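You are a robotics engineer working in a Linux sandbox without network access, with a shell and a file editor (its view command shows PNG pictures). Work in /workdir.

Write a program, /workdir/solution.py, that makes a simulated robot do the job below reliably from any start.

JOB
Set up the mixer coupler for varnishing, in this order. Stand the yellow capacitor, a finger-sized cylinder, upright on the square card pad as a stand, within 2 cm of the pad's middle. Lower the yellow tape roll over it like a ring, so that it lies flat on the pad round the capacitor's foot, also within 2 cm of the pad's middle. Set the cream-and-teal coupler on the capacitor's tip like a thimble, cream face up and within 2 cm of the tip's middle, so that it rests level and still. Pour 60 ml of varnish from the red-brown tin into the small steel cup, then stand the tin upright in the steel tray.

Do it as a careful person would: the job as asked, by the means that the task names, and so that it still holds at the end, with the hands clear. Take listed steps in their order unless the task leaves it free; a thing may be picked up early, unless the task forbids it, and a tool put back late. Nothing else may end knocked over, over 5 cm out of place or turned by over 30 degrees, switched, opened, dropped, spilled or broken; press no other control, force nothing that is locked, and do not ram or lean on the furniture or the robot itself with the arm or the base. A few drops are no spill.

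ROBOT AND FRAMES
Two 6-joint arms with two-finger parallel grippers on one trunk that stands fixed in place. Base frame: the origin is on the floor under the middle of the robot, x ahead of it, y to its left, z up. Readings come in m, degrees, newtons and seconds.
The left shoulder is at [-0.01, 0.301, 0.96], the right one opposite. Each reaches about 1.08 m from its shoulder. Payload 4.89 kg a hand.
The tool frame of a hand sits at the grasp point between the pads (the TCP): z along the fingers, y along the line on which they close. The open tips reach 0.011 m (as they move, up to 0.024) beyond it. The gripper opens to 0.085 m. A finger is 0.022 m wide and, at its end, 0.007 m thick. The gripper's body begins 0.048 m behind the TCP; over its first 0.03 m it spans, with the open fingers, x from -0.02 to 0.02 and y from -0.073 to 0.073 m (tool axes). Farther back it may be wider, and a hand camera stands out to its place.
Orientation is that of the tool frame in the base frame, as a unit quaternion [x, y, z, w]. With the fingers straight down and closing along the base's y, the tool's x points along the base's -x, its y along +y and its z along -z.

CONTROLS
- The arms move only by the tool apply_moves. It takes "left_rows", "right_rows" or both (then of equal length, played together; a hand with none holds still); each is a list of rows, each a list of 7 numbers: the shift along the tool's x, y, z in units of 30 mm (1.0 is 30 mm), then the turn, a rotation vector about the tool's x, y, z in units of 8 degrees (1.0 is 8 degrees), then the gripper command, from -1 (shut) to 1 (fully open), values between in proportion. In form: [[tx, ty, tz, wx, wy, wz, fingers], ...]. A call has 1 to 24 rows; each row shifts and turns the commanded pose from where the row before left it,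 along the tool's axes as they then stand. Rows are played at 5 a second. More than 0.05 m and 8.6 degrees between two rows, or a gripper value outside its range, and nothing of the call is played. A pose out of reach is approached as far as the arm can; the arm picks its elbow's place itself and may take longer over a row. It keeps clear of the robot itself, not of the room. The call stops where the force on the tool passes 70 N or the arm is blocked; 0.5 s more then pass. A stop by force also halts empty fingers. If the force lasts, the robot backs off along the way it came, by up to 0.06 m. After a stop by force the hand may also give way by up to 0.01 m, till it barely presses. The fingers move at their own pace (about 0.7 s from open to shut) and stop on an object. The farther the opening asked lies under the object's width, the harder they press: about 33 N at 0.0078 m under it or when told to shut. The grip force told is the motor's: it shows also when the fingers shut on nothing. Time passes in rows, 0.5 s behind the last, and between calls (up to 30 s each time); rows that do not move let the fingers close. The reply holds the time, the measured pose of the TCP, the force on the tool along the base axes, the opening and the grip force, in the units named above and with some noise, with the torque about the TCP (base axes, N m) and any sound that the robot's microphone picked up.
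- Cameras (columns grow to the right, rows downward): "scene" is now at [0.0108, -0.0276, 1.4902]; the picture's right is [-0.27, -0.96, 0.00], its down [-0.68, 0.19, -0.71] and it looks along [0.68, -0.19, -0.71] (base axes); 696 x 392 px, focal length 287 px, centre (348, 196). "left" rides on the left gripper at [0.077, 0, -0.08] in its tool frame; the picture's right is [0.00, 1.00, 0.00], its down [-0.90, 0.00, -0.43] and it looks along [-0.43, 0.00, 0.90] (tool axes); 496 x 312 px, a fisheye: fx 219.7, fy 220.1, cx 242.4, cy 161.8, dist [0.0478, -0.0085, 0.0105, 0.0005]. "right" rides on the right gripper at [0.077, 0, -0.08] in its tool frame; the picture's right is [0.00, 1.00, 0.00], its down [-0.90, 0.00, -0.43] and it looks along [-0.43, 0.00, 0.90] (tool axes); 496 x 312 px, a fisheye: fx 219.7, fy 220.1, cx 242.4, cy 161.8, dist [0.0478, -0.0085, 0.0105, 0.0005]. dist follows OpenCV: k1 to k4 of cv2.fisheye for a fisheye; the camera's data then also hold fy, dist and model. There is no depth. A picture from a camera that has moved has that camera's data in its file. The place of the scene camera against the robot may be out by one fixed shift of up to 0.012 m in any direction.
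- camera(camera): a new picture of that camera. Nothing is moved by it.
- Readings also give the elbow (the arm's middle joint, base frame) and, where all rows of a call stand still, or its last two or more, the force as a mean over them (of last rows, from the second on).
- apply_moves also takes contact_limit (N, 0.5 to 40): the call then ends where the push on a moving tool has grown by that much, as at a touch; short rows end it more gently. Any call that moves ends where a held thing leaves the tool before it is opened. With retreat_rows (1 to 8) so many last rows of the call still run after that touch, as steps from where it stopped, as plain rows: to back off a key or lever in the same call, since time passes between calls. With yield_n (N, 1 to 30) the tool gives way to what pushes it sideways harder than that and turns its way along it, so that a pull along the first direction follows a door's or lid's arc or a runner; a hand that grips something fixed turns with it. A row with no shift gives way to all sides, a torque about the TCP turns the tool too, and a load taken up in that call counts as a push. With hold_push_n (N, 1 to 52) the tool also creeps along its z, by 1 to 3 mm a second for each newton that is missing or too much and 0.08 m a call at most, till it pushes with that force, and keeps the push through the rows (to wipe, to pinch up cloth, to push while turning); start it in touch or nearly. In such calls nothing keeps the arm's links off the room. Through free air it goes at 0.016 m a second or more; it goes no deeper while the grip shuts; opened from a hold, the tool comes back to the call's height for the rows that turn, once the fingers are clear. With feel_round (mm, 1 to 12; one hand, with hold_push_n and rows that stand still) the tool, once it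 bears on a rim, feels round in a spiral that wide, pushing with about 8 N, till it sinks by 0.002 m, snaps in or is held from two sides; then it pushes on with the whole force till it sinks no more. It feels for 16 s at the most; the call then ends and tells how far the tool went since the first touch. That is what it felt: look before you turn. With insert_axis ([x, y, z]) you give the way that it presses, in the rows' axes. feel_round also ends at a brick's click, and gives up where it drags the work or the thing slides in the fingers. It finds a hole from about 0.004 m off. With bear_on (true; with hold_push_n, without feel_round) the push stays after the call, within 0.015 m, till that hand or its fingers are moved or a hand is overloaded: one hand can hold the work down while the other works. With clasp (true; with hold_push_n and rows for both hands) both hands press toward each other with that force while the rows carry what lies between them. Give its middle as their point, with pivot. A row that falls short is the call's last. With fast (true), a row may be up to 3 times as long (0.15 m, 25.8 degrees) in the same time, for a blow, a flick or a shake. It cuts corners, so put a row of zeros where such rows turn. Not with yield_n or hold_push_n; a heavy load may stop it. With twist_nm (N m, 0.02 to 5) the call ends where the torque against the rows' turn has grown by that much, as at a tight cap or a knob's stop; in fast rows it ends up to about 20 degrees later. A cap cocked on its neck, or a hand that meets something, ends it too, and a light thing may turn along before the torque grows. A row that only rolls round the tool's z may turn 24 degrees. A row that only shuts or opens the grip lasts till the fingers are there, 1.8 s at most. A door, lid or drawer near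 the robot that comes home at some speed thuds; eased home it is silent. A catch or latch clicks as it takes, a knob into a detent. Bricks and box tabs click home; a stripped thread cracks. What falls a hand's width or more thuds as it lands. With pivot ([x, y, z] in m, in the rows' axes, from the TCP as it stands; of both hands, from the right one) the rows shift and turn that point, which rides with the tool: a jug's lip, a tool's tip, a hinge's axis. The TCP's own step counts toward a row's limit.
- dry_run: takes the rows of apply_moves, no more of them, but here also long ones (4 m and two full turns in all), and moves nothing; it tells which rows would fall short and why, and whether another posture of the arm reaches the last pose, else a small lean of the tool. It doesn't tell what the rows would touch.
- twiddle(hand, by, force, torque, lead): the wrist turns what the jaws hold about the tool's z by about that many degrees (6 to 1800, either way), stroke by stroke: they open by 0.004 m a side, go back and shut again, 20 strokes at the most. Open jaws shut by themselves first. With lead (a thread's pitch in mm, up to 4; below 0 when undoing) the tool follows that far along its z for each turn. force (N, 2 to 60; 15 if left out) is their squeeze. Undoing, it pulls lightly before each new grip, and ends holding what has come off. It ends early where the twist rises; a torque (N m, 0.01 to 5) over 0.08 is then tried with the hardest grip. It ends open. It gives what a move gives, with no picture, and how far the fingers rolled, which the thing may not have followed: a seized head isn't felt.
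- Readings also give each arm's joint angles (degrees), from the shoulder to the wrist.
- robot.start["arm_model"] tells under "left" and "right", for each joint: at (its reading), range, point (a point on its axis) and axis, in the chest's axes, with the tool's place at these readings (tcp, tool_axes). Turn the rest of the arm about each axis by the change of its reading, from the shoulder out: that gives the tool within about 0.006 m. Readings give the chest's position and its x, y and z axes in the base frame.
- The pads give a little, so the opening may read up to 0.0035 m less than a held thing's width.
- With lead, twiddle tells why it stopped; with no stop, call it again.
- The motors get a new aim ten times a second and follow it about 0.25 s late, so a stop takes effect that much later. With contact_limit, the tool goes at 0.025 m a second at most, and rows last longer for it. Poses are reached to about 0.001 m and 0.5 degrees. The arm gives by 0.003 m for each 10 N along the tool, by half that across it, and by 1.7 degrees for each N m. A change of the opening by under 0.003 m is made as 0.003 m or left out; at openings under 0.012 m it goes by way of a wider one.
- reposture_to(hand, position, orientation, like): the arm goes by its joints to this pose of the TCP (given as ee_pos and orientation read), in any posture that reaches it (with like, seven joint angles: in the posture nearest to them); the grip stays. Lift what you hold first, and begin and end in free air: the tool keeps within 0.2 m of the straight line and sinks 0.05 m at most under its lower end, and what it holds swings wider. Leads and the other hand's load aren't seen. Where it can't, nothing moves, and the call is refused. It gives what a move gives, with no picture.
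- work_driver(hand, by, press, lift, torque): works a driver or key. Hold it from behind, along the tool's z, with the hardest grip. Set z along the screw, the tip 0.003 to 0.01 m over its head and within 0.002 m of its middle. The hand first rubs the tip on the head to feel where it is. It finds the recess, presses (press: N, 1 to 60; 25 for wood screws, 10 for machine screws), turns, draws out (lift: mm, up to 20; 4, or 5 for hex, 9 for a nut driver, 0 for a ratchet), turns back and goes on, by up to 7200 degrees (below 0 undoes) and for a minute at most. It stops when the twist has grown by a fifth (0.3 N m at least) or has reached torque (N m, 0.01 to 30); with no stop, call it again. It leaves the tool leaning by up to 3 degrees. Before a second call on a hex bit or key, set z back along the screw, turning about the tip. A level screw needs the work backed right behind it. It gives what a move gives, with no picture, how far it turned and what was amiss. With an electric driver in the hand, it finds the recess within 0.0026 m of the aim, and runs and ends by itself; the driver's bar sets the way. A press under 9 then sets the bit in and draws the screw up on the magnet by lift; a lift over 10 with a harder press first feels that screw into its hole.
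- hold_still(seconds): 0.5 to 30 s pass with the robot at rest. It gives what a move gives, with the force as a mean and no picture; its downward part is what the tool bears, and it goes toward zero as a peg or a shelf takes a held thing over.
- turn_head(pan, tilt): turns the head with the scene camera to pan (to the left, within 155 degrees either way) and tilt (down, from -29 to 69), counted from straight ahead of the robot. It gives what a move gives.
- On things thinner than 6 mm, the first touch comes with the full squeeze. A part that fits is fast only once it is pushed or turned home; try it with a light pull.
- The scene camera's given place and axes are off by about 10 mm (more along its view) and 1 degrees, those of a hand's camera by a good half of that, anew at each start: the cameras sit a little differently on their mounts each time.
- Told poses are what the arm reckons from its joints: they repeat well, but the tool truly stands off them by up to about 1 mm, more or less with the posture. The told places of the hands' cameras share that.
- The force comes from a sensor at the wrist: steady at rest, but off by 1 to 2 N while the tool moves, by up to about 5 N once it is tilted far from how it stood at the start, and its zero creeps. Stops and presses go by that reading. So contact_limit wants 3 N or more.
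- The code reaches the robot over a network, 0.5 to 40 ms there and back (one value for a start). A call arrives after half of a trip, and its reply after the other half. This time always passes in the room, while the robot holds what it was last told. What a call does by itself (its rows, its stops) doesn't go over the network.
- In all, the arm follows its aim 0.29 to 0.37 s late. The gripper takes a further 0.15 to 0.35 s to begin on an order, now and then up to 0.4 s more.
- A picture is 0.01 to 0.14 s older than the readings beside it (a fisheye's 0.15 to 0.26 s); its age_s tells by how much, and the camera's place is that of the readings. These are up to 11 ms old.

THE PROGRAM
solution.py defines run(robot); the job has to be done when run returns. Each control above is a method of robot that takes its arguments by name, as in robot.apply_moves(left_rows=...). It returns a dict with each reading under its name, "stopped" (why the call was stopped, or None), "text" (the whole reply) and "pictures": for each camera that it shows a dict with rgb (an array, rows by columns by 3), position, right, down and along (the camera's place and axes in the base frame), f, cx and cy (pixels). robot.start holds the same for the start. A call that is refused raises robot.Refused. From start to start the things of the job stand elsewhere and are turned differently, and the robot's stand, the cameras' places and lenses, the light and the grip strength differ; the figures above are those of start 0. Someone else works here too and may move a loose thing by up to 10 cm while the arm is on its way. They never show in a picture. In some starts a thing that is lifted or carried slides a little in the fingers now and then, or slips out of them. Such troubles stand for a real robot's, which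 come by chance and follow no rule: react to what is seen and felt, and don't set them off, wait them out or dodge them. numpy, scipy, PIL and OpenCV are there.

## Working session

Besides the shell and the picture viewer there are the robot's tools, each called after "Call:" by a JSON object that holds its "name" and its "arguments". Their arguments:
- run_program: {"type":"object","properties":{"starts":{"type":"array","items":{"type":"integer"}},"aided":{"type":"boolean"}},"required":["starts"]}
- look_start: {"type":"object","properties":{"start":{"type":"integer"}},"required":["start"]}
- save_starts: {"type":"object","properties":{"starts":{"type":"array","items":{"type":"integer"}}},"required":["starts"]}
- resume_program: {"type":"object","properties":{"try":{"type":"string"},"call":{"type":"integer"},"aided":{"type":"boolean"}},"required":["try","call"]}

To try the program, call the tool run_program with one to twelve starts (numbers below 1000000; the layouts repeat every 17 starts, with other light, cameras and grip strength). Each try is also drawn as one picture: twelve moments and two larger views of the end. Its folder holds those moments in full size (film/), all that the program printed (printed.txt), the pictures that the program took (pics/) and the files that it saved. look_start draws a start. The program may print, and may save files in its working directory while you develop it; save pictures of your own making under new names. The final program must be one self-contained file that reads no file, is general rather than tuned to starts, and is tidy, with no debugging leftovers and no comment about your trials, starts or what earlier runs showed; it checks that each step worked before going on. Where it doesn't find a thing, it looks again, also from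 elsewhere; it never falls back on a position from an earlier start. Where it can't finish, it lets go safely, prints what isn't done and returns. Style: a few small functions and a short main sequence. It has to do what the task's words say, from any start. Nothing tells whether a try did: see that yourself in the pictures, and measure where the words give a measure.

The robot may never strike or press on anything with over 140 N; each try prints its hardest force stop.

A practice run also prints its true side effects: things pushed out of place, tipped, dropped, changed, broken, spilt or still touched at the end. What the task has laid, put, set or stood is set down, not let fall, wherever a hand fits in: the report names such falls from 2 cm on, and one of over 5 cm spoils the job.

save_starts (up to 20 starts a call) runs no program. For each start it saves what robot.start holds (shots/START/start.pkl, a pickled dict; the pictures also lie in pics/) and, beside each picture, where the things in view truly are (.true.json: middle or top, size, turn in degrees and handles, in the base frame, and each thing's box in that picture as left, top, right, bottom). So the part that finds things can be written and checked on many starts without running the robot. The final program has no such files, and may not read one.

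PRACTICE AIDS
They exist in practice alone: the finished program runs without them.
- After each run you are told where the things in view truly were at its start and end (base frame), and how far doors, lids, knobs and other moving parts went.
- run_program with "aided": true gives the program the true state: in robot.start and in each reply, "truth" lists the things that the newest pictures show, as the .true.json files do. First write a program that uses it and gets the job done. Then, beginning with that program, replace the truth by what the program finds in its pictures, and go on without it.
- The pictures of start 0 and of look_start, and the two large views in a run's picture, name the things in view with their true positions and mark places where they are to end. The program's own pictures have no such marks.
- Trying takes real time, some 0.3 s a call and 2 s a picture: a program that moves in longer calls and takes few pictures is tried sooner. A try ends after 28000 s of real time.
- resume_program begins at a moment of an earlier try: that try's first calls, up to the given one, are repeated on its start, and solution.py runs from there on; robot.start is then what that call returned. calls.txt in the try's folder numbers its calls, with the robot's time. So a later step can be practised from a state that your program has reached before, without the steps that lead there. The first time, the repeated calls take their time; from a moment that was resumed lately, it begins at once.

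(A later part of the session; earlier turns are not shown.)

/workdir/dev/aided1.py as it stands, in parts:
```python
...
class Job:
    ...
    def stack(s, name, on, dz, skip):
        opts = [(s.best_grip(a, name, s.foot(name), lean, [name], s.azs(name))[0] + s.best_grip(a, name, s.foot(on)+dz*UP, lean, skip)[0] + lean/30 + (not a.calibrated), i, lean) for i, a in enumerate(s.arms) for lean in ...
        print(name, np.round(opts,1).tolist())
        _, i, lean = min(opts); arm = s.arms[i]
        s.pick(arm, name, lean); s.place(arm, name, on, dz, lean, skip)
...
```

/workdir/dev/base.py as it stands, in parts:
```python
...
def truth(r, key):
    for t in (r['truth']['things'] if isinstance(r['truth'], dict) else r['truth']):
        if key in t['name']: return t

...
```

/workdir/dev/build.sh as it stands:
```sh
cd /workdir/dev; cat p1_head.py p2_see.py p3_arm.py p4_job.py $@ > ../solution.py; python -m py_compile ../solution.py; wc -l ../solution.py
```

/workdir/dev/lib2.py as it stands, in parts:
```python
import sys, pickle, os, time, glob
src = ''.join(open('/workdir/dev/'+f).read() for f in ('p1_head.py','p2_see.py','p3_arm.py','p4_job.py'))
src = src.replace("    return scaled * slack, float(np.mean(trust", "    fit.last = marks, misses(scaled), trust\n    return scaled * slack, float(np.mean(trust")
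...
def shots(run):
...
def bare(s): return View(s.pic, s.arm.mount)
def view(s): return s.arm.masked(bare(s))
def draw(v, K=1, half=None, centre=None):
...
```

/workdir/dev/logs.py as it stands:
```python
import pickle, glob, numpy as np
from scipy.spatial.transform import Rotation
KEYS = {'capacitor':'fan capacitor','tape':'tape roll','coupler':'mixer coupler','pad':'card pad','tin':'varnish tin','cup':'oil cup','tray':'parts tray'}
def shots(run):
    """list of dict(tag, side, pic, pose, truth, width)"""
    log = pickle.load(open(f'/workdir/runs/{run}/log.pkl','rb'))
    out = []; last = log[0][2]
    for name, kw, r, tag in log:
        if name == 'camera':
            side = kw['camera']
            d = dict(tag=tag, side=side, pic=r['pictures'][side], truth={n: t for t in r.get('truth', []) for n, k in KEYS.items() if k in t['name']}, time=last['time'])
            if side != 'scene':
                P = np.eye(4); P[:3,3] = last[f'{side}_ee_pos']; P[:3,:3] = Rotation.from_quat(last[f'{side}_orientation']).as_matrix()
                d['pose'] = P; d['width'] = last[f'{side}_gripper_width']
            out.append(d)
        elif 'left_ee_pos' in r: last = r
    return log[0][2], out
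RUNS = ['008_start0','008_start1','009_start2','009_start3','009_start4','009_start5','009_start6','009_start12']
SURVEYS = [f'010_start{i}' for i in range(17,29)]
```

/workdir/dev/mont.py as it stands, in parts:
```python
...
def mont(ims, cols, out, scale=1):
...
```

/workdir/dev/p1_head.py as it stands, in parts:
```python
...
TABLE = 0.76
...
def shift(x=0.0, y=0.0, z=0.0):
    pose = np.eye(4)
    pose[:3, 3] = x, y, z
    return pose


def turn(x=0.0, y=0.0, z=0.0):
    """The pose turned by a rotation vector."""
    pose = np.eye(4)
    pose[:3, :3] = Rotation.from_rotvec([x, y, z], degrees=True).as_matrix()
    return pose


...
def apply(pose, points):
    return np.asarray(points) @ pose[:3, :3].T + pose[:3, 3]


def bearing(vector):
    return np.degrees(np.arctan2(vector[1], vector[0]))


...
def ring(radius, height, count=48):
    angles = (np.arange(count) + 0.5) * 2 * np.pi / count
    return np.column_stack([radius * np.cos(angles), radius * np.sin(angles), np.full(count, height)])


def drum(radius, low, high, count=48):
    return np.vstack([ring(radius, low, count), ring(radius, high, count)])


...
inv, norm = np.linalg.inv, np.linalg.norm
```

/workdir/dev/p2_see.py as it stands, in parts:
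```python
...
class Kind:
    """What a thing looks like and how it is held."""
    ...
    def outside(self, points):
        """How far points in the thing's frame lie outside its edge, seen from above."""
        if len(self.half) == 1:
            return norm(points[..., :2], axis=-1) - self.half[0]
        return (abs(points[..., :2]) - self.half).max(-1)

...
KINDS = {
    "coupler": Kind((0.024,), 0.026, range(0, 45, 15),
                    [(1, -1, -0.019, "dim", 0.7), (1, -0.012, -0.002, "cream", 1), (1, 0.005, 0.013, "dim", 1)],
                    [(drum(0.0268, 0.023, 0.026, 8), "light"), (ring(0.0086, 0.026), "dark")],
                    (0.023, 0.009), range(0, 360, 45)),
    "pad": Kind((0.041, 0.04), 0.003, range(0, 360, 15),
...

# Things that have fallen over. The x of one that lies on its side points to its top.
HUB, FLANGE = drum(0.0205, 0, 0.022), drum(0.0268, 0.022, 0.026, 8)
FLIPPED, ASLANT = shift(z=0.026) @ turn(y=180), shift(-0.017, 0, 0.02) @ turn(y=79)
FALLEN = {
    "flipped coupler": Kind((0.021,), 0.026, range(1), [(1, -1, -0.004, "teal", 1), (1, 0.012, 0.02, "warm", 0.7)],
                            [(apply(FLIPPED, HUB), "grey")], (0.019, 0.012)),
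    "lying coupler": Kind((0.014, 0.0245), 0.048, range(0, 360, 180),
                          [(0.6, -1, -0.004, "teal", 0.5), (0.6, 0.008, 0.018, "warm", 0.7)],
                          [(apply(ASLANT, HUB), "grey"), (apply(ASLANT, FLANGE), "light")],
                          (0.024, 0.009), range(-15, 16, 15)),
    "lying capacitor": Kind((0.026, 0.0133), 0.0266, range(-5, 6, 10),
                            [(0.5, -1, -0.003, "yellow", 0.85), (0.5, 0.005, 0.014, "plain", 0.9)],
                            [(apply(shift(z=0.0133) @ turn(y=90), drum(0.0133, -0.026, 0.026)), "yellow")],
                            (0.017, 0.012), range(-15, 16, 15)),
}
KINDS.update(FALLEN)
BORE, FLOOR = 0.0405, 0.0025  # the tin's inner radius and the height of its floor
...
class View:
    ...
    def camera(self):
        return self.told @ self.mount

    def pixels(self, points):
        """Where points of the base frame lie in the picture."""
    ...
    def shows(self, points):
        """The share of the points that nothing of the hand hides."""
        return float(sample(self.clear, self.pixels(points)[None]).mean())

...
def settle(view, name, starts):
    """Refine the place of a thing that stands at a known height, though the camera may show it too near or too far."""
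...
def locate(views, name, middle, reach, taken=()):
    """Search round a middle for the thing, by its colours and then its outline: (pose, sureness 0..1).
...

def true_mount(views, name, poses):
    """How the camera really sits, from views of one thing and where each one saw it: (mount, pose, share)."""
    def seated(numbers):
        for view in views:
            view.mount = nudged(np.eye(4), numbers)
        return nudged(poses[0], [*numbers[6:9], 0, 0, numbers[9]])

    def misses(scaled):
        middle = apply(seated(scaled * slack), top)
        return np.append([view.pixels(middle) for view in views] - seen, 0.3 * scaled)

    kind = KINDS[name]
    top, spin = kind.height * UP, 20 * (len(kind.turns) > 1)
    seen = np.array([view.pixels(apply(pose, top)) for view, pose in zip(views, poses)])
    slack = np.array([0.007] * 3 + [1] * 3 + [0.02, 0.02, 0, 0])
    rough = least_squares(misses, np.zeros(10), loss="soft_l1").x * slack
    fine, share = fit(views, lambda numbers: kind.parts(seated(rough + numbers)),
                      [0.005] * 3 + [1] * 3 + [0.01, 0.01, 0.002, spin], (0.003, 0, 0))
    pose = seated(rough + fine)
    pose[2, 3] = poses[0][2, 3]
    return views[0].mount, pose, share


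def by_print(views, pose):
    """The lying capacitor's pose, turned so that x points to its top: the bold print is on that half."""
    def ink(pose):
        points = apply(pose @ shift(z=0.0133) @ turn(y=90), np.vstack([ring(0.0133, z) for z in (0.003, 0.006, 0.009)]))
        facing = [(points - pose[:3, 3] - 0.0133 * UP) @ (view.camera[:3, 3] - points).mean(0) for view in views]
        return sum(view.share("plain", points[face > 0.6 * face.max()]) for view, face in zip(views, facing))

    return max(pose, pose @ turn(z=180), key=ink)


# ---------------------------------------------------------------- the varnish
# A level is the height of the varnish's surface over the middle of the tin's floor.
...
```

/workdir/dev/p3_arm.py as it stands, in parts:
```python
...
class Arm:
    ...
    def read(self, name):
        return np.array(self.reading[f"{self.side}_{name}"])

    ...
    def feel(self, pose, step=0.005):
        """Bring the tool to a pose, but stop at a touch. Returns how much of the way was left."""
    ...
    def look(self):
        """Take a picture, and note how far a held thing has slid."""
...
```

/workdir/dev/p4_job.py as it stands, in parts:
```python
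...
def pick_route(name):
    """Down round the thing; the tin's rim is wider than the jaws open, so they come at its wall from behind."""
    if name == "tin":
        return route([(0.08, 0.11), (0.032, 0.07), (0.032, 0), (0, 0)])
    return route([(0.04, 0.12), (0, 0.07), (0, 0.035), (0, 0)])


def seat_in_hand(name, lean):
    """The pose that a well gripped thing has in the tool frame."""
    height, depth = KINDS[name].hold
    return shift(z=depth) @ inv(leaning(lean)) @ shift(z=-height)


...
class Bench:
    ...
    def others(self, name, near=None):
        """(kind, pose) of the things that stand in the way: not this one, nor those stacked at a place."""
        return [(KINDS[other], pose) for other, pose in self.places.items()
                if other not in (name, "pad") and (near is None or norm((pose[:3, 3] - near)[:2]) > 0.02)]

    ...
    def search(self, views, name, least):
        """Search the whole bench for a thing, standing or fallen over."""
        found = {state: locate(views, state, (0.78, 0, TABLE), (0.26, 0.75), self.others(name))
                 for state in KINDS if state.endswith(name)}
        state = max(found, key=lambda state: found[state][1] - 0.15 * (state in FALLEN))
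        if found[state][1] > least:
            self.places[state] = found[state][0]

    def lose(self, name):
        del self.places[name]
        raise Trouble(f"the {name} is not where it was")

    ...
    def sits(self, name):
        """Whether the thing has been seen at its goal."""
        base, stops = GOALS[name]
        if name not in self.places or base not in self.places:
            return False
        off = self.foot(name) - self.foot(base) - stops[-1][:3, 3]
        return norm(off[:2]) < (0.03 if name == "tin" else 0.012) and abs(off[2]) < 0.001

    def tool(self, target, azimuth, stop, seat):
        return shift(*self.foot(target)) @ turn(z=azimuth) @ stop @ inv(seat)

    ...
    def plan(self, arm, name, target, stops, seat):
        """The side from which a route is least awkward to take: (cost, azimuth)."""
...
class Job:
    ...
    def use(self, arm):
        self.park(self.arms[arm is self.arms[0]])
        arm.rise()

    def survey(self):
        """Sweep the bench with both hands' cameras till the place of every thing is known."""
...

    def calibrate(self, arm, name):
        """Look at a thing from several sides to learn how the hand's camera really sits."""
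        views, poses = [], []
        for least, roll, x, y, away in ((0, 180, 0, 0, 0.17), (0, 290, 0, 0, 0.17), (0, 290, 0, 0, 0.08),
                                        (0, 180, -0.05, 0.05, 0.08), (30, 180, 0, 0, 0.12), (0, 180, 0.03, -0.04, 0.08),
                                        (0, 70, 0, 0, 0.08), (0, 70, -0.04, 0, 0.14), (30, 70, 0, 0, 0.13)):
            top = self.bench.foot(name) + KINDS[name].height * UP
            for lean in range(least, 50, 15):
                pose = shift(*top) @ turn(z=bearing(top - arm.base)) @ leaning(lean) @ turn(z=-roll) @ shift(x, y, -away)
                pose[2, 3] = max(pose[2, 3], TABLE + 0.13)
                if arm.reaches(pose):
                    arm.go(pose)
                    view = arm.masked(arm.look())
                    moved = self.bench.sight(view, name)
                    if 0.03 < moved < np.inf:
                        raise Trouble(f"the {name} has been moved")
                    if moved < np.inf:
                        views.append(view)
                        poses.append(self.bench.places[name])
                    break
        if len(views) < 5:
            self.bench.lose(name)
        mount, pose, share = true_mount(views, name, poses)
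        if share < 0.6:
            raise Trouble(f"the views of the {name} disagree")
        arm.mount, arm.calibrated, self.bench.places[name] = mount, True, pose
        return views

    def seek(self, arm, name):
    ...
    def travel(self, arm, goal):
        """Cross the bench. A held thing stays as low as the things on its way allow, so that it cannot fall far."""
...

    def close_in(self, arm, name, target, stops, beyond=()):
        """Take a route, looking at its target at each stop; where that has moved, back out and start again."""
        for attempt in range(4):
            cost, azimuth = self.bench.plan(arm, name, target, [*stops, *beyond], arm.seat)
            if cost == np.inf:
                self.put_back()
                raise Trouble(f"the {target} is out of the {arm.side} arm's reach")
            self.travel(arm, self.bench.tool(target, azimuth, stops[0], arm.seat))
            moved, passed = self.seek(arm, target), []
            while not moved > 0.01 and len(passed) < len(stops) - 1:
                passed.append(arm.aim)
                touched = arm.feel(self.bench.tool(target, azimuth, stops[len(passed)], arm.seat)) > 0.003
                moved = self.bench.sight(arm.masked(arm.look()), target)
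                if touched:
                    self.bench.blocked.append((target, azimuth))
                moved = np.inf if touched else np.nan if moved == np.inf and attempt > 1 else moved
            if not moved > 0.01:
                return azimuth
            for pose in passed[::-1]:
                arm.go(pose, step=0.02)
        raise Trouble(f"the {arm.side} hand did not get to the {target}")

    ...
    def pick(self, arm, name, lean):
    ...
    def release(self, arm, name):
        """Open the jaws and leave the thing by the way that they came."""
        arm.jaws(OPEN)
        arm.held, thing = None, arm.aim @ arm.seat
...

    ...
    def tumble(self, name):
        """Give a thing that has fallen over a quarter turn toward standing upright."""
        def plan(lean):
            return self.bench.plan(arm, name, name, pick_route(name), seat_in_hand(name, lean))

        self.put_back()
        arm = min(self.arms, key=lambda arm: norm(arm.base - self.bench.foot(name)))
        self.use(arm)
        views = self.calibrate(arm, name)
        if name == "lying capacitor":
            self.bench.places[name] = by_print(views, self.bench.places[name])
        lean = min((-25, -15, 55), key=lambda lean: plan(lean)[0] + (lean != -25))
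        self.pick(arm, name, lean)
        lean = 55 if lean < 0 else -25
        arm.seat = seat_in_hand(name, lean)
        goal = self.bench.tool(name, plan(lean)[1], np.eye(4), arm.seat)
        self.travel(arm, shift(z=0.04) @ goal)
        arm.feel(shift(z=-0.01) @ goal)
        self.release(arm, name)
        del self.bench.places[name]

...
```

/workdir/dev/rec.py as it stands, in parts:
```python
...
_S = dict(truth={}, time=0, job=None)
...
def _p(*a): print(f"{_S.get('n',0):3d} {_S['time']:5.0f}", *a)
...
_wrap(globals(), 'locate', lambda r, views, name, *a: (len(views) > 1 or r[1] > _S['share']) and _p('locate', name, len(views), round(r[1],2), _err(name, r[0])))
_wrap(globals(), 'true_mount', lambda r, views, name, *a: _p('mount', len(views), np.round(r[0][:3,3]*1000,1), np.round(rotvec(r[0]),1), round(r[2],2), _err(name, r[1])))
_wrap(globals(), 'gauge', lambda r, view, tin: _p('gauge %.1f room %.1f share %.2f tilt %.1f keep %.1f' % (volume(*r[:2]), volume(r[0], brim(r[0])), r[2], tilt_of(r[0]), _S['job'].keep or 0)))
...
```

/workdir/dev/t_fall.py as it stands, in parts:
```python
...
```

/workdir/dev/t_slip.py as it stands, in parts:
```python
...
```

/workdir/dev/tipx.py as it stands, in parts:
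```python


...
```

```bash
cd /workdir/dev; python - <<'E'
s=open('p2_see.py').read()
a=s.index('# Things that have fallen over.'); b=s.index('KINDS.update(FALLEN)')
s=s[:a]+'''# Things that have fallen over. The x of one that lies on its side points to its top.
ASLANT = apply(shift(-0.018, 0, 0.02) @ turn(y=81), np.vstack([drum(0.0268, 0.022, 0.026, 8), ring(0.0205, 0)]))
FALLEN = {
    "flipped coupler": Kind((0.021,), 0.026, range(1), [(1, -1, -0.004, "teal", 1), (1, 0.012, 0.02, "warm", 0.7)],
                            [(drum(0.0205, 0.004, 0.026), "grey")], (0.019, 0.012)),
    "lying coupler": Kind((0.014, 0.0245), 0.048, range(0, 360, 180),
                          [(0.5, -1, -0.002, "cool", 0.9), (0.5, -1, 0, "teal", 0.25), (0.5, 0.01, 0.02, "warm", 0.6)],
                          [(ASLANT, "grey"), (ASLANT[:16], "grey light")], (0.024, 0.009), range(-15, 16, 15)),
    "lying capacitor": Kind((0.026, 0.0133), 0.0266, range(-5, 6, 10),
                            [(0.5, -1, -0.003, "yellow", 0.85), (0.5, 0.005, 0.014, "plain", 0.9)],
                            [(apply(shift(-0.026, 0, 0.0133) @ turn(y=90), drum(0.0133, 0, 0.052)), "yellow")],
                            (0.017, 0.012), range(-15, 16, 15)),
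}
'''+s[b:]
open('p2_see.py','w').write(s)
s=open('p4_job.py').read()
s=s.replace('''    def calibrate(self, arm, name):
        """Look at a thing from several sides to learn how the hand's camera really sits."""
''','''    def look_round(self, arm, name):
        """Look at a thing from several sides. Returns the views and the pose that each of them shows."""
''')
s=s.replace('''            self.bench.lose(name)
        mount, pose, share = true_mount(views, name, poses)
''','''            self.bench.lose(name)
        return views, poses

    def calibrate(self, arm, name):
        """Learn from views of a thing how the hand's camera really sits."""
        mount, pose, share = true_mount(name, *self.look_round(arm, name))
''')
s=s.replace('''mount, True, pose
        return views
''','''mount, True, pose
''')
s=s.replace('''        views = self.calibrate(arm, name)
        if name == "lying capacitor":
            self.bench.places[name] = by_print(views, self.bench.places[name])
''','''        if name == "lying capacitor":
            self.bench.places[name] = by_print(*self.look_round(arm, name))
''')
open('p4_job.py','w').write(s)
s=open('p2_see.py').read()
s=s.replace("def true_mount(views, name, poses):","def true_mount(name, views, poses):")
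a=s.index('def by_print'); b=s.index('# ---------------------------------------------------------------- the varnish')
s=s[:a]+'''def by_print(views, poses):
    """The lying capacitor's pose, turned so that x points to its top: the bold print is on that half."""
    def ink(view, pose, side):
        band = np.vstack([ring(0.0133, side * along) for along in (0.003, 0.006, 0.009)])
        points = apply(pose @ shift(z=0.0133) @ turn(y=90), band)
        away = norm(points - view.camera[:3, 3], axis=1)
        return view.share("plain", points[away < np.percentile(away, 30)])

    lead = sum((ink(view, pose, 1) - ink(view, pose, -1)) * pose[:3, 0] for view, pose in zip(views, poses))
    return poses[-1] @ turn(z=180 * (lead @ poses[-1][:3, 0] < 0))


'''+s[b:]
open('p2_see.py','w').write(s)
s=open('rec.py').read()
s=s.replace("lambda r, views, name, *a: _p('mount'","lambda r, name, views, *a: _p('mount'")
open('rec.py','w').write(s)
E
sh build.sh rec.py tipx.py
python t_fall.py 016_start32:102:coupler 019_start14:210:coupler 019_start3:223:coupler 019_start7:211:coupler 019_start14:58:capacitor 019_start3:58:capacitor 019_start7:58:capacitor 016_start38:0:coupler 016_start37:0:coupler
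python - <<'E'
import sys; sys.path.insert(0,'/workdir/dev')
from lib2 import *
ims=[]
for run in ('019_start14','019_start3','019_start7'):
    A=list(shots(run).values()); S=[s for s in A if s.truth.get('capacitor',{}).get('tilt',0)>60 and s.tag.startswith('calib')]
    V=[view(s) for s in S]; P=[settle(v,'lying capacitor',[s.places['lying capacitor']])[0] for v,s in zip(V,S)]
    p=by_print(V,P); print(run,len(V),[int(by_print([v],[q])[:3,0]@p[:3,0]>0) for v,q in zip(V,P)])
    for v in V[1:7]:
        im=v.picture['rgb'].copy(); c=np.int32(v.pixels(apply(p,[0,0,.013]))); cv2.circle(im,tuple(np.int32(v.pixels(apply(p,[.035,0,.013])))),3,(255,0,0),-1)
        im=cv2.copyMakeBorder(im,60,60,60,60,0); ims.append(cv2.resize(im[c[1]:c[1]+120,c[0]:c[0]+120],None,fx=1.5,fy=1.5))
mont(ims,6,'/workdir/pics/tip.png')
E
```

```text
1116 ../solution.py
016_start32  || cou tilt 180 co 0.30@248 fl 0.98@2 ly 0.59@13 16s
019_start14  || cou tilt 81 co 0.08@16 fl 0.43@2 ly 0.53@5 15s
019_start3   || cou tilt 81 co 0.19@10 fl 0.33@2 ly 0.45@8 15s
019_start7   || cou tilt 82 co 0.14@742 fl 0.42@5 ly 0.53@4 14s
019_start14  || cap tilt 90 ca 0.23@322 ly 0.85@1 10s
019_start3   || cap tilt 90 ca 0.30@313 ly 0.92@3 10s
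019_start7   || cap tilt 90 ca 0.27@262 ly 0.84@3 10s
016_start38  || cou tilt 0 co 0.92@5 fl 0.32@548 ly 0.47@544 15s
016_start37  || cou tilt 0 co 0.79@11 fl 0.28@867 ly 0.47@832 14s
019_start14 9 [1, 1, 1, 1, 1, 1, 1, 1, 1]
019_start3 9 [0, 0, 0, 0, 0, 0, 0, 0, 1]
019_start7 9 [1, 1, 1, 1, 1, 1, 1, 1, 1]
```

View /workdir/pics/tip.png

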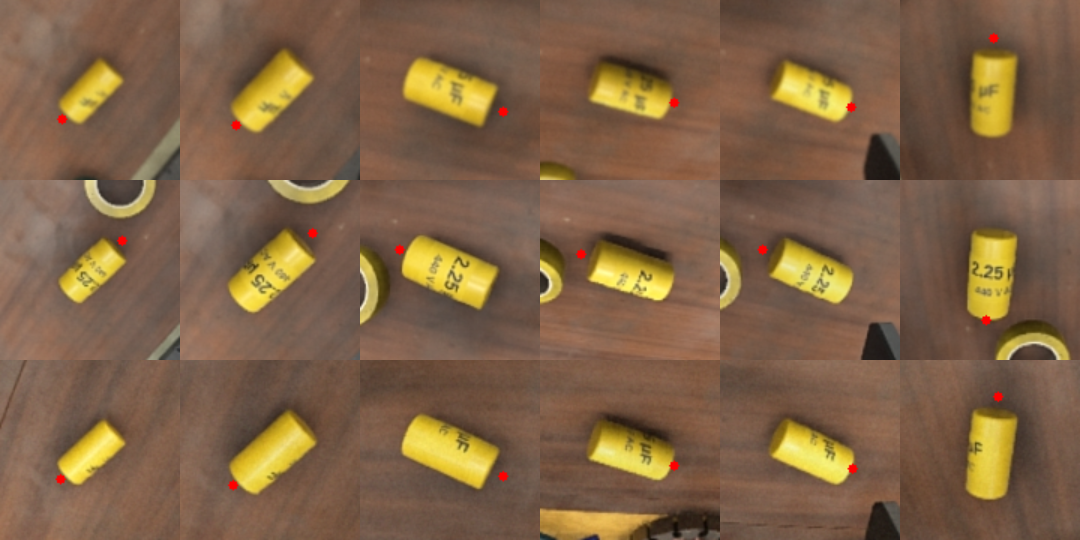

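```bash
cd /workdir/dev; python - <<'E'
s=open('p2_see.py').read()
s=s.replace('''return view.share("plain", points[away < np.percentile(away, 30)])''','''return view.share("dim", points[away < np.percentile(away, 30)])''')
s=s.replace('''    lead = sum((ink(view, pose, 1) - ink(view, pose, -1)) * pose[:3, 0] for view, pose in zip(views, poses))''','''    lead = sum(np.clip(ink(view, pose, 1) - ink(view, pose, -1), -0.05, 0.05) * pose[:3, 0]
               for view, pose in zip(views, poses))''')
open('p2_see.py','w').write(s)
E
python - <<'E'
import sys; sys.path.insert(0,'/workdir/dev')
from lib2 import *
for run in ('019_start14','019_start3','019_start7'):
    A=list(shots(run).values()); S=[s for s in A if s.truth.get('capacitor',{}).get('tilt',0)>60 and s.tag.startswith('calib')]
    V=[view(s) for s in S]; P=[settle(v,'lying capacitor',[s.places['lying capacitor']])[0] for v,s in zip(V,S)]
    p=by_print(V,P); print(run,len(V),[int(by_print([v],[q])[:3,0]@p[:3,0]>0) for v,q in zip(V,P)])
n='lying coupler'; k=KINDS[n]
for run,first,mid in (('019_start14',210,0),('019_start3',223,0),('019_start7',211,0),('016_start32',102,0),('016_start38',0,1),('016_start37',0,1)):
    S=[s for s in shots(run).values() if s.i>first and s.tag.startswith('survey')][:10]; V=[view(s) for s in S]
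    p,sc=locate(V,n,(.78,0,TABLE),(.26,.75)); print(run,round(sc,2),p[:3,3].round(2))
    g=np.stack(np.meshgrid(np.arange(-.05,.05,.002),np.arange(-.05,.05,.002),[0]),-1).reshape(-1,3); o=k.outside(g)
    W=[(v.camera[2,3]-TABLE)/norm(v.camera[:3,3]-p[:3,3]) *v.shows(apply(p,g[o<0])) for v in V]
    for i in np.argsort(W)[::-1][:3]:
        v=V[i]; print('   w%.2f'%W[i],[round(v.share(c,apply(p,g[(o>=lo)&(o<=hi)]+[0,0,h*k.height])),2) for h,lo,hi,c,l in k.zones],'share %.2f'%settle(v,n,[p])[1])
E
```

```text
019_start14 9 [1, 1, 1, 1, 1, 1, 1, 1, 1]
019_start3 9 [1, 1, 1, 1, 1, 1, 1, 1, 1]
019_start7 9 [1, 1, 0, 1, 1, 1, 1, 1, 1]
019_start14 0.53 [ 0.67 -0.19  0.76]
   w1.00 [0.95, 0.51, 0.69] share 0.33
   w0.93 [0.99, 0.71, 0.8] share 0.60
   w0.88 [0.93, 0.29, 0.65] share 0.41
019_start3 0.45 [0.87 0.07 0.76]
   w0.87 [0.91, 0.4, 0.92] share 0.53
   w0.79 [1.0, 0.17, 0.89] share 0.42
   w0.77 [1.0, 0.29, 0.9] share 0.64
019_start7 0.53 [ 0.65 -0.4   0.76]
   w0.99 [0.96, 0.63, 1.0] share 0.53
   w0.95 [0.99, 0.6, 1.0] share 0.59
   w0.87 [0.98, 0.81, 0.91] share 0.84
016_start32 0.59 [ 0.79 -0.23  0.76]
   w0.93 [0.95, 0.64, 0.86] share 0.41
   w0.86 [1.0, 0.72, 0.85] share 0.79
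   w0.84 [0.94, 0.74, 0.88] share 0.54
016_start38 0.47 [ 1.01 -0.75  0.76]
   w0.63 [0.94, 0.79, 0.46] share 0.61
   w0.50 [0.81, 0.48, 0.41] share 0.61
   w0.41 [0.78, 0.26, 0.48] share 0.68
016_start37 0.47 [ 1.03 -0.75  0.76]
   w0.62 [1.0, 1.0, 0.4] share 0.52
   w0.49 [1.0, 1.0, 0.4] share 0.61
   w0.41 [0.9, 0.69, 0.27] share 0.58
```

```bash
cd /workdir/dev; python - <<'E'
s=open('p2_see.py').read()
s=s.replace("0.048, range(0, 360, 180),","0.048, range(0, 360, 20),")
open('p2_see.py','w').write(s)
s=open('p4_job.py').read()
a=s.index('        found = {state: locate('); b=s.index('    def lose(self, name):')
s=s[:a]+'''        for state in (state for state in KINDS if state.endswith(name)):
            pose, sureness = locate(views, state, (0.78, 0, TABLE), (0.26, 0.75), self.others(name))
            if sureness > least + 0.15 * (state in FALLEN):
                self.places[state] = pose
                return

'''+s[b:]
open('p4_job.py','w').write(s)
E
sh build.sh rec.py tipx.py
python t_fall.py 016_start32:102:coupler 019_start14:210:coupler 019_start3:223:coupler 019_start7:211:coupler 016_start38:0:coupler 016_start37:0:coupler
```

```text
1117 ../solution.py
016_start32  || cou tilt 180 co 0.30@248 fl 0.98@2 ly 0.67@13 24s
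019_start14  || cou tilt 81 co 0.08@16 fl 0.43@2 ly 0.58@5 21s
019_start3   || cou tilt 81 co 0.19@10 fl 0.33@2 ly 0.71@4 19s
019_start7   || cou tilt 82 co 0.14@742 fl 0.42@5 ly 0.54@4 23s
016_start38  || cou tilt 0 co 0.92@5 fl 0.32@548 ly 0.54@544 24s
016_start37  || cou tilt 0 co 0.79@11 fl 0.28@867 ly 0.50@850 23s
```

```bash
cd /workdir/dev; python - <<'E'
import sys; sys.path.insert(0,'/workdir/dev')
from lib2 import *
n='lying coupler'; k=KINDS[n]; ims=[]
for run,first in (('019_start14',210),('019_start7',211)):
    S=[s for s in shots(run).values() if s.i>first and s.tag.startswith('survey')][:10]; V=[view(s) for s in S]
    p,sc=locate(V,n,(.78,0,TABLE),(.26,.75)); print(run,round(sc,2),p[:3,3].round(3), bearing(p[:3,0]))
    W=[(v.camera[2,3]-TABLE)/norm(v.camera[:3,3]-p[:3,3]) *v.shows(apply(p,ring(.02,.02))) for v in V]
    for i in np.argsort(W)[::-1][:3]:
        v=V[i]; R=[(y,*settle(v,n,[shift(*p[:3,3])@turn(z=y)])) for y in k.turns]; y,q,sh=max(R,key=lambda r:r[2]); print('  ',S[i].side,v.calibrated,[int(r[2]*10) for r in R],round(bearing(q[:3,0])))
        settle(v,n,[shift(*p[:3,3])@turn(z=y)]); ims.append(draw(v,6,28))
mont(ims,3,'/workdir/pics/tip.png')
E
```

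```text
019_start14 0.58 [ 0.667 -0.187  0.76 ] -82.95286464094127
   right True [2, 2, 3, 3, 3, 4, 4, 3, 3, 4, 4, 3, 3, 3, 3, 3, 4, 3] -154
   right True [3, 2, 2, 2, 4, 7, 4, 3, 3, 4, 3, 3, 3, 6, 6, 7, 7, 2] -82
   right True [5, 3, 4, 3, 9, 10, 10, 6, 4, 4, 4, 4, 3, 3, 4, 4, 5, 5] 102
019_start7 0.54 [ 0.65  -0.403  0.76 ] 36.97267608256087
   right True [4, 5, 5, 5, 5, 4, 2, 2, 3, 3, 3, 5, 4, 3, 3, 2, 3, 2] 37
   right True [2, 5, 5, 4, 4, 4, 4, 4, 5, 4, 3, 3, 4, 3, 3, 2, 2, 2] 37
   right True [4, 8, 8, 8, 8, 6, 3, 4, 4, 5, 6, 6, 6, 6, 6, 5, 4, 2] 52
```

View /workdir/pics/tip.png

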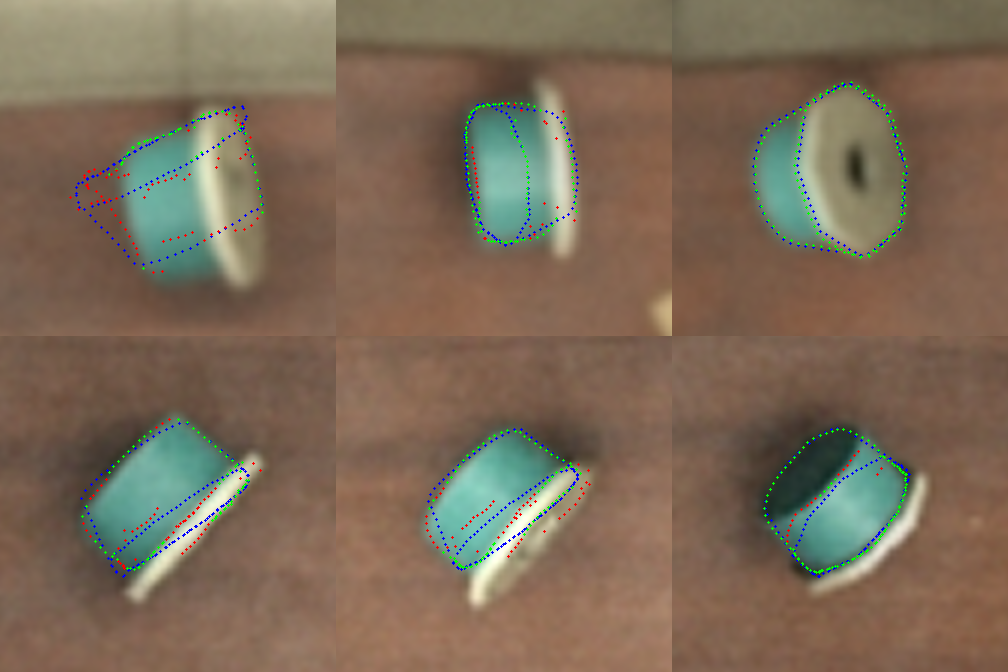

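```bash
cd /workdir/dev; cat > t_lying2.py <<'E'
from lib2 import *
from dataclasses import replace
from multiprocessing import Pool
cv2.setNumThreads(1)
n='lying coupler'; K0=KINDS[n]
def variant(k,x):
    AS=shift(x,0,0.02)@turn(y=81); H,F=apply(AS,drum(.0205,0,.022)),apply(AS,drum(.0268,.022,.026,8)); U=np.vstack([H,F])
    e={'HF':[(H,'grey'),(F,'light')],'HFg':[(H,'grey'),(F,'grey light')],'HFU':[(H,'grey'),(F,'light'),(U,'grey')],'UF':[(U,'grey'),(F,'light')]}[k]
    KINDS[n]=replace(K0,edges=e,turns=range(0,360,30)); return AS
D=[]
for run,first in (('019_start14',210),('019_start3',223),('019_start7',211)):
    A=[s for s in shots(run).values() if s.i>first and s.truth['coupler']['tilt']>60 and not s.arm.held]
    S=[s for s in A if s.tag.startswith('survey')][:10]; m=[s.arm.mount for s in S if s.side=='right'][0]
    C=[s for s in A if 'survey' not in s.tag and s.side=='right' and s.truth['coupler']['centre']==S[-1].truth['coupler']['centre']]
    C=[s for s in C if 'calib' in s.tag][:9]+[s for s in C if 'close_in' in s.tag][:4]
    for s in C: s.arm.mount=m
    D.append(([view(s) for s in S],[view(s) for s in C],np.array(S[-1].truth['coupler']['centre'])))
def one(a):
    AS=variant(*a); line=f'{a}'
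    for V,C,c in D:
        p,sc=locate(V,n,(c[0],c[1],TABLE),(.05,.05)); err=lambda p: norm(apply(p@AS,[0,0,.013])-c)*1000
        line+=f' | {sc:.2f} {err(p):.0f}mm {bearing(p[:3,0]):.0f} '
        R=[settle(v,n,[p]) for v in C if v.shows(ring(.025,0)+c)>.6]
        line+=' '.join(f'{int(sh*10)}'+('!' if err(q)>4 else '') for q,sh in R)
    return line
with Pool(2) as p:
    for l in p.imap(one,[(k,x) for k in ('HF','HFg','HFU','UF') for x in (-.014,-.018)]): print(l,flush=True)
E
python t_lying2.py
```

```text
('HF', -0.014) | 0.73 1mm 100 8 7 7 7 6 7 7 7 7 | 0.66 2mm -131  | 0.78 2mm 50 7 7 7 7 7 7 7 7 7 7 6 5! 2!
('HF', -0.018) | 0.45 2mm -85 4 3 2! 2 3! 3! 2 2! 2! | 0.55 2mm -131  | 0.50 4mm 135 3! 2! 2! 2! 4 3 3 2 3 2 2! 2! 2!
('HFg', -0.014) | 0.73 1mm 100 8 7 7 7 6 7 7 7 7 | 0.66 2mm -131  | 0.78 2mm 50 7 7 7 7 7 7 7 8 7 7 6 6! 3!
('HFg', -0.018) | 0.53 2mm 101 8 7 7 7 6 7 7 7 7 | 0.55 2mm -131  | 0.64 2mm 50 7 7 7 7 7 7 7 8 7 7 6 6! 3!
('HFU', -0.014) | 0.74 1mm 101 7 6 7 7 6 7 7 7 7 | 0.72 2mm -131  | 0.80 2mm 50 7 7 7 7 7 7 7 7 7 7 7 7! 3!
('HFU', -0.018) | 0.50 4mm -84 4 4 3! 2 2! 3! 1 3! 2! | 0.60 1mm -131  | 0.60 2mm 50 7 7 7 7 7 7 7 7 7 7 7 7! 3!
('UF', -0.014) | 0.82 1mm 101 8 5 5 8 6 6 8 8 9 | 0.85 2mm -131  | 0.89 2mm 50 5 6 5 8 5! 5! 9 8 8 9 10 8! 5!
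('UF', -0.018) | 0.58 4mm -84 6 5! 3! 2! 6! 4! 3! 2! 3! | 0.68 1mm -131  | 0.60 2mm -128 5 5 3 3! 4 4! 4! 3! 4! 2! 3 4! 2!
```

```bash
cd /workdir/dev; python - <<'E'
s=open('p2_see.py').read()
s=s.replace("shift(-0.018, 0, 0.02) @ turn(y=81)","shift(-0.014, 0, 0.02) @ turn(y=81)")
s=s.replace('Kind((0.014, 0.0245), 0.048, range(0, 360, 20),','Kind((0.014, 0.023), 0.048, range(0, 360, 30),')
s=s.replace('(ASLANT[:16], "grey light")], (0.024, 0.009)','(ASLANT[:16], "light")], (0.022, 0.009)')
open('p2_see.py','w').write(s)
E
cat > tipx.py <<'E'


_take, _upset = Job.take, []
def _tip(job, arm, name):
    job.pick(arm, name, 50)
    arm.seat = seat_in_hand(name, -30)
    goal = job.bench.tool(name, job.bench.plan(arm, name, name, pick_route(name), arm.seat)[1], np.eye(4), arm.seat)
    job.travel(arm, shift(z=0.04) @ goal); arm.feel(shift(z=-0.025) @ goal); job.release(arm, name); arm.look()
    _p('** upset', _S['truth'][name.split()[-1]]['tilt'])
def _tipping(job, name):
    if name in ('capacitor', 'coupler') and name not in _upset:
        _upset.append(name)
        arm = job.arms[1]; job.use(arm)
        if not arm.calibrated: job.calibrate(arm, name)
        _tip(job, arm, name)
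        if name == 'coupler' and int(arm.base[1]*1e4) % 2:
            del job.bench.places[name]; job.survey(); name = 'lying coupler'
            job.bench.places[name] = job.bench.places[name] @ turn(z=180)
            k = KINDS[name]; edges = k.edges; k.edges = [(apply(turn(z=180), c), t) for c, t in edges]
            try: _tip(job, arm, name)
            finally: k.edges = edges
        job.bench.lose(name)
    return _take(job, name)
Job.take = _tipping
_steps = Job.open_steps
Job.open_steps = lambda job: [s for s in _steps(job) if s not in ('varnish', 'tin')]
E
sh build.sh rec.py tipx.py
```

```text
1123 ../solution.py
```

Call:
{"name": "run_program", "arguments": {"starts": [14,3,1,5,10,12], "aided": true}}

```text
start 14: the program ran to its end; ended at 650 s after 383 calls; force stops 0; side effects: none; picture: runs/020_start14/film.png
truly, at the start (base frame, m): 2.25 microfarad fan capacitor middle [0.727, -0.261, 0.786], turned -72.0 degrees; corrugated card pad middle [0.741, -0.067, 0.761], turned 3.0 degrees; insulating tape roll middle [0.889, -0.319, 0.769], turned -123.0 degrees; mixer coupler middle [0.67, -0.173, 0.773], turned -128.0 degrees; varnish tin middle [0.682, 0.17, 0.792], turned -167.0 degrees; steel oil cup middle [0.817, 0.197, 0.783], turned -169.0 degrees; steel parts tray middle [0.727, 0.525, 0.777], turned -23.0 degrees; test probe middle [0.918, -0.166, 0.763], turned 0.0 degrees; test probe middle [0.938, -0.173, 0.763], turned 0.0 degrees; stator shaft middle [1.034, -0.29, 0.806], slid to 0.0 (shut 0.0, open 0.01)
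truly, at the end (base frame, m): 2.25 microfarad fan capacitor middle [0.739, -0.065, 0.789], turned -123.0 degrees; corrugated card pad middle [0.741, -0.067, 0.761], turned 3.0 degrees; insulating tape roll middle [0.74, -0.064, 0.772], turned -83.0 degrees; mixer coupler middle [0.738, -0.064, 0.828], turned -73.0 degrees; varnish tin middle [0.682, 0.17, 0.792], turned -167.0 degrees; steel oil cup middle [0.817, 0.197, 0.783], turned -169.0 degrees; steel parts tray middle [0.727, 0.525, 0.777], turned -23.0 degrees
truly, parts that move: stator shaft slides from 0 (shut) to 10 (open) mm: 0 at the start, 0 to 0 on the way, 0 at the end; blue motor shaft turns from 0 (shut) to 360 (open) degrees: -0 at the start, -0 to -0 on the way, -0 at the end
 58    98 ** upset 90
Trouble: the capacitor is not where it was
118   200 ** tumbled lying capacitor 0
210   341 ** upset 81
250   424 ** upset 180
Trouble: the lying coupler is not where it was
292   494 ** tumbled flipped coupler 81
331   572 ** tumbled lying coupler 0
Done.

start 3: the program ran to its end; ended at 577 s after 346 calls; force stops 0; side effects: none; picture: runs/020_start3/film.png
truly, at the start (base frame, m): 2.25 microfarad fan capacitor middle [0.742, -0.223, 0.786], turned 22.0 degrees; corrugated card pad middle [0.759, 0.047, 0.761], turned 7.0 degrees; insulating tape roll middle [0.761, -0.306, 0.769], turned -8.0 degrees; mixer coupler middle [0.867, 0.064, 0.773], turned 46.0 degrees; varnish tin middle [0.714, 0.303, 0.792], turned 90.0 degrees; steel oil cup middle [0.834, 0.377, 0.783], turned -21.0 degrees; steel parts tray middle [0.863, 0.603, 0.777], turned 137.0 degrees
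truly, at the end (base frame, m): 2.25 microfarad fan capacitor middle [0.758, 0.048, 0.789], turned 141.0 degrees; corrugated card pad middle [0.759, 0.047, 0.761], turned 7.0 degrees; insulating tape roll middle [0.758, 0.047, 0.772], turned -55.0 degrees; mixer coupler middle [0.759, 0.049, 0.828], turned -108.0 degrees; varnish tin middle [0.714, 0.303, 0.792], turned 90.0 degrees; steel oil cup middle [0.834, 0.377, 0.783], turned -21.0 degrees; steel parts tray middle [0.863, 0.603, 0.777], turned 137.0 degrees
truly, parts that move: stator shaft slides from 0 (shut) to 10 (open) mm: 0 at the start, 0 to 0 on the way, 0 at the end; sound bar power key slides from 0 (shut) to 2 (open) mm: -0 at the start, -0 to -0 on the way, -0 at the end; blue motor shaft turns from 0 (shut) to 360 (open) degrees: -0 at the start, -0 to -0 on the way, -0 at the end
 58    99 ** upset 90
Trouble: the capacitor is not where it was
120   207 ** tumbled lying capacitor 0
179   296 ** STOP stopped in row 5 (right hand): the held thing left the tool; the commanded pose is now the measured one
Trouble: the right arm was stopped: stopped in row 5 (right hand): the held thing left the tool; the commanded pose is now the measured one
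250   412 ** upset 81
Trouble: the coupler is not where it was
294   497 ** tumbled lying coupler 0
Done.

start 1: the program ran to its end; ended at 528 s after 310 calls; force stops 0; side effects: capacitor tipped; picture: runs/020_start1/film.png
truly, at the start (base frame, m): 2.25 microfarad fan capacitor middle [0.666, -0.109, 0.786], turned 156.0 degrees; corrugated card pad middle [0.781, 0.142, 0.761], turned -168.0 degrees; insulating tape roll middle [0.744, -0.299, 0.769], turned 97.0 degrees; mixer coupler middle [0.745, -0.045, 0.773], turned 6.0 degrees; varnish tin middle [0.731, 0.275, 0.792], turned -3.0 degrees; steel oil cup middle [0.92, 0.176, 0.783], turned 178.0 degrees; steel parts tray middle [0.804, 0.495, 0.777], turned -2.0 degrees
truly, at the end (base frame, m): 2.25 microfarad fan capacitor middle [0.78, 0.142, 0.789], turned 177.0 degrees; corrugated card pad middle [0.781, 0.142, 0.761], turned -168.0 degrees; insulating tape roll middle [0.779, 0.141, 0.772], turned 98.0 degrees; mixer coupler middle [0.78, 0.144, 0.828], turned -17.0 degrees; varnish tin middle [0.731, 0.275, 0.792], turned -3.0 degrees; steel oil cup middle [0.92, 0.176, 0.783], turned 178.0 degrees; steel parts tray middle [0.804, 0.495, 0.777], turned -2.0 degrees
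truly, parts that move: stator shaft slides from 0 (shut) to 10 (open) mm: 0 at the start, 0 to 0 on the way, 0 at the end
 58   100 ** upset 90
Trouble: the capacitor is not where it was
120   210 ** tumbled lying capacitor 180
215   361 ** upset 82
Trouble: the coupler is not where it was
257   446 ** tumbled lying coupler 0
Done.

start 5: the program ran to its end; ended at 509 s after 304 calls; force stops 0; side effects: none; picture: runs/020_start5/film.png
truly, at the start (base frame, m): 2.25 microfarad fan capacitor middle [0.746, -0.519, 0.786], turned -68.0 degrees; corrugated card pad middle [0.683, -0.109, 0.761], turned -62.0 degrees; insulating tape roll middle [0.724, -0.457, 0.769], turned 0.0 degrees; mixer coupler middle [0.662, -0.267, 0.773], turned -96.0 degrees; varnish tin middle [0.758, 0.074, 0.792], turned 29.0 degrees; steel oil cup middle [0.641, 0.134, 0.783], turned -157.0 degrees; steel parts tray middle [0.687, 0.37, 0.777], turned 159.0 degrees; 128 mm rewound stator middle [1.044, -0.485, 0.891], turned -90.0 degrees
truly, at the end (base frame, m): 2.25 microfarad fan capacitor middle [0.685, -0.11, 0.789], turned -50.0 degrees; corrugated card pad middle [0.683, -0.109, 0.761], turned -62.0 degrees; insulating tape roll middle [0.684, -0.11, 0.772], turned 0.0 degrees; mixer coupler middle [0.684, -0.11, 0.828], turned -132.0 degrees; varnish tin middle [0.758, 0.074, 0.792], turned 29.0 degrees; steel oil cup middle [0.641, 0.134, 0.783], turned -157.0 degrees; steel parts tray middle [0.687, 0.37, 0.777], turned 159.0 degrees
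truly, parts that move: stator shaft slides from 0 (shut) to 10 (open) mm: 0 at the start, 0 to 0 on the way, 0 at the end; blue motor shaft turns from 0 (shut) to 360 (open) degrees: -0 at the start, -0 to -0 on the way, -0 at the end
 58    98 ** upset 90
Trouble: the capacitor is not where it was
118   201 ** tumbled lying capacitor 0
212   350 ** upset 82
Trouble: the coupler is not where it was
253   431 ** tumbled lying coupler 0
Done.

start 10: the program ran to its end; ended at 712 s after 420 calls; force stops 0; side effects: none; picture: runs/020_start10/film.png
truly, at the start (base frame, m): 2.25 microfarad fan capacitor middle [0.791, -0.528, 0.786], turned -116.0 degrees; corrugated card pad middle [0.653, -0.087, 0.761], turned 98.0 degrees; insulating tape roll middle [0.631, -0.496, 0.769], turned -169.0 degrees; mixer coupler middle [0.768, -0.46, 0.773], turned -145.0 degrees; varnish tin middle [0.874, 0.231, 0.792], turned 7.0 degrees; steel oil cup middle [0.621, 0.06, 0.783], turned -48.0 degrees; steel parts tray middle [0.678, 0.478, 0.777], turned -151.0 degrees
truly, at the end (base frame, m): 2.25 microfarad fan capacitor middle [0.652, -0.087, 0.789], turned -170.0 degrees; corrugated card pad middle [0.653, -0.087, 0.761], turned 98.0 degrees; insulating tape roll middle [0.652, -0.087, 0.772], turned -169.0 degrees; mixer coupler middle [0.652, -0.086, 0.828], turned 96.0 degrees; varnish tin middle [0.874, 0.231, 0.792], turned 7.0 degrees; steel oil cup middle [0.621, 0.06, 0.783], turned -48.0 degrees; steel parts tray middle [0.678, 0.478, 0.777], turned -151.0 degrees
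truly, parts that move: stator shaft slides from 0 (shut) to 10 (open) mm: 0 at the start, 0 to 0 on the way, 0 at the end; blue motor shaft turns from 0 (shut) to 360 (open) degrees: -0 at the start, -0 to -0 on the way, -0 at the end
 58    94 ** upset 90
Trouble: the capacitor is not where it was
118   193 ** tumbled lying capacitor 0
212   340 ** upset 82
274   479 ** upset 180
Trouble: the lying coupler is not where it was
316   547 ** tumbled flipped coupler 81
368   636 ** tumbled lying coupler 0
Done.

start 12: the program ran to its end; ended at 816 s after 474 calls; force stops 0; side effects: none; picture: runs/020_start12/film.png
truly, at the start (base frame, m): 2.25 microfarad fan capacitor middle [0.864, -0.34, 0.786], turned -148.0 degrees; corrugated card pad middle [0.704, -0.274, 0.761], turned 31.0 degrees; insulating tape roll middle [0.948, -0.537, 0.769], turned 105.0 degrees; mixer coupler middle [0.679, -0.113, 0.773], turned 51.0 degrees; varnish tin middle [0.844, -0.072, 0.792], turned -9.0 degrees; steel oil cup middle [0.685, -0.021, 0.783], turned -60.0 degrees; steel parts tray middle [0.83, 0.294, 0.777], turned -45.0 degrees
truly, at the end (base frame, m): 2.25 microfarad fan capacitor middle [0.705, -0.275, 0.789], turned -156.0 degrees; corrugated card pad middle [0.704, -0.274, 0.761], turned 31.0 degrees; insulating tape roll middle [0.707, -0.276, 0.772], turned 99.0 degrees; mixer coupler middle [0.704, -0.274, 0.828], turned 53.0 degrees; varnish tin middle [0.844, -0.072, 0.792], turned -9.0 degrees; steel oil cup middle [0.685, -0.021, 0.783], turned -60.0 degrees; steel parts tray middle [0.83, 0.294, 0.777], turned -45.0 degrees
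truly, parts that move: stator shaft slides from 0 (shut) to 10 (open) mm: 0 at the start, 0 to 0 on the way, 0 at the end; blue motor shaft turns from 0 (shut) to 360 (open) degrees: -0 at the start, -0 to -0 on the way, -0 at the end
 80   129 ** upset 90
Trouble: the capacitor is not where it was
134   220 ** STOP stopped in row 19 (right hand): the held thing left the tool; the commanded pose is now the measured one
Trouble: the right arm was stopped: stopped in row 19 (right hand): the held thing left the tool; the commanded pose is now the measured one
196   326 ** tumbled lying capacitor 0
294   488 ** upset 82
Trouble: the lying coupler is out of the right arm's reach
338   582 ** tumbled lying coupler 180
Trouble: a thing has fallen over again
382   658 ** tumbled flipped coupler 82
422   736 ** tumbled lying coupler 0
Done.
```

```bash
cd /workdir/dev; python t_slip.py 020_start12:capacitor 020_start3:tape | cut -c1-170; sed -n '/upset 90/,/STOP/p' ../runs/020_start12/out.txt | grep -v "look_round" | cut -c1-150 | tail -12; python - <<'E'
import sys; sys.path.insert(0,'/workdir/dev')
from lib2 import *
ims=[]
def crop(s,h=60,K=1.25):
    v=bare(s); c=np.int32(v.pixels(np.array(s.truth['capacitor']['centre']))); im=cv2.copyMakeBorder(s.pic['rgb'],h,h,h,h,0)
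    return cv2.resize(im[c[1]:c[1]+2*h,c[0]:c[0]+2*h],None,fx=K,fy=K)
A=list(shots('020_start1').values())
ims+=[crop(s) for s in A if s.truth.get('capacitor',{}).get('tilt',0)==90 and s.tag.startswith('look_round')][:9]
ims+=[crop(s) for s in A if s.truth.get('capacitor',{}).get('tilt',0)==0 and s.tag.startswith('look_round')][:9]
ims+=[crop(s) for s in A if s.truth.get('capacitor',{}).get('tilt',0)==180 and 'close_in:capacitor' in s.tag][:9]
mont(ims,9,'/workdir/pics/tip.png')
E
```

```text
020_start12
   131 camera 0 None None None None ([0.866, -0.355, 0.774], 90, -161.0) []
   132 apply_moves 1 215.1 [0.8638, -0.3503, 0.7876] 0.0264 26.9 ([0.865, -0.358, 0.773], 90, -175.0) []
   133 apply_moves 2 216.2 [0.8644, -0.3506, 0.8029] 0.0264 27.1 ([0.865, -0.358, 0.789], 90, -175.0) []
   134 apply_moves 22 220.3 [0.8628, -0.3668, 0.8227] 0.0 21.9 ([0.87, -0.338, 0.774], 90, 166.0) []
   135 hold_still 0 221.9 [0.8627, -0.3668, 0.8229] 0.0 21.9 ([0.87, -0.338, 0.774], 90, 166.0) []
   136 hold_still 0 223.4 [0.8627, -0.3668, 0.8228] 0.0 22.0 ([0.87, -0.338, 0.774], 90, 166.0) []
020_start3
   176 camera 0 None None None None ([0.761, -0.306, 0.769], 0, -8.0) []
   177 apply_moves 1 292.6 [0.7651, -0.313, 0.7856] 0.0528 42.1 ([0.761, -0.306, 0.769], 0, -8.0) []
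   178 apply_moves 3 293.9 [0.7649, -0.3131, 0.8157] 0.0528 41.5 ([0.761, -0.306, 0.799], 0, -8.0) []
   179 apply_moves 22 295.5 [0.7703, -0.2851, 0.8168] 0.0415 0.1 ([0.762, -0.304, 0.769], 0, -19.0) []
   180 hold_still 0 297.0 [0.7703, -0.285, 0.817] 0.0 33.1 ([0.762, -0.304, 0.769], 0, -19.0) []
   181 hold_still 0 298.5 [0.7703, -0.285, 0.817] 0.0 33.7 ([0.762, -0.304, 0.769], 0, -19.0) []
 80   129 ** upset 90
Trouble: the capacitor is not where it was
104   164 locate capacitor 10 0.3 err [130, 265, 12] tilt 90
104   164 locate lying capacitor 10 0.89 err [0, -3, -1] tilt 90
122   201 plan right lying capacitor lying capacitor [ 0.3 94.7]
125   205 sight seek:lying capacitor<close_in: lying capacitor moved 0.6 share 1.00 err [-2, 1, -1] tilt 90 
127   209 sight close_in:lying capacitor:lying lying capacitor moved 1.0 share 1.00 err [-1, 2, -1] tilt 90 
129   211 sight close_in:lying capacitor:lying lying capacitor moved 2.5 share 1.00 err [-1, -1, -1] tilt 90 
131   213 sight close_in:lying capacitor:lying lying capacitor moved 2.3 share 1.00 err [0, -3, -1] tilt 90 
132   215 width 26.4
134   220 ** STOP stopped in row 19 (right hand): the held thing left the tool; the commanded pose is now the measured one
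```

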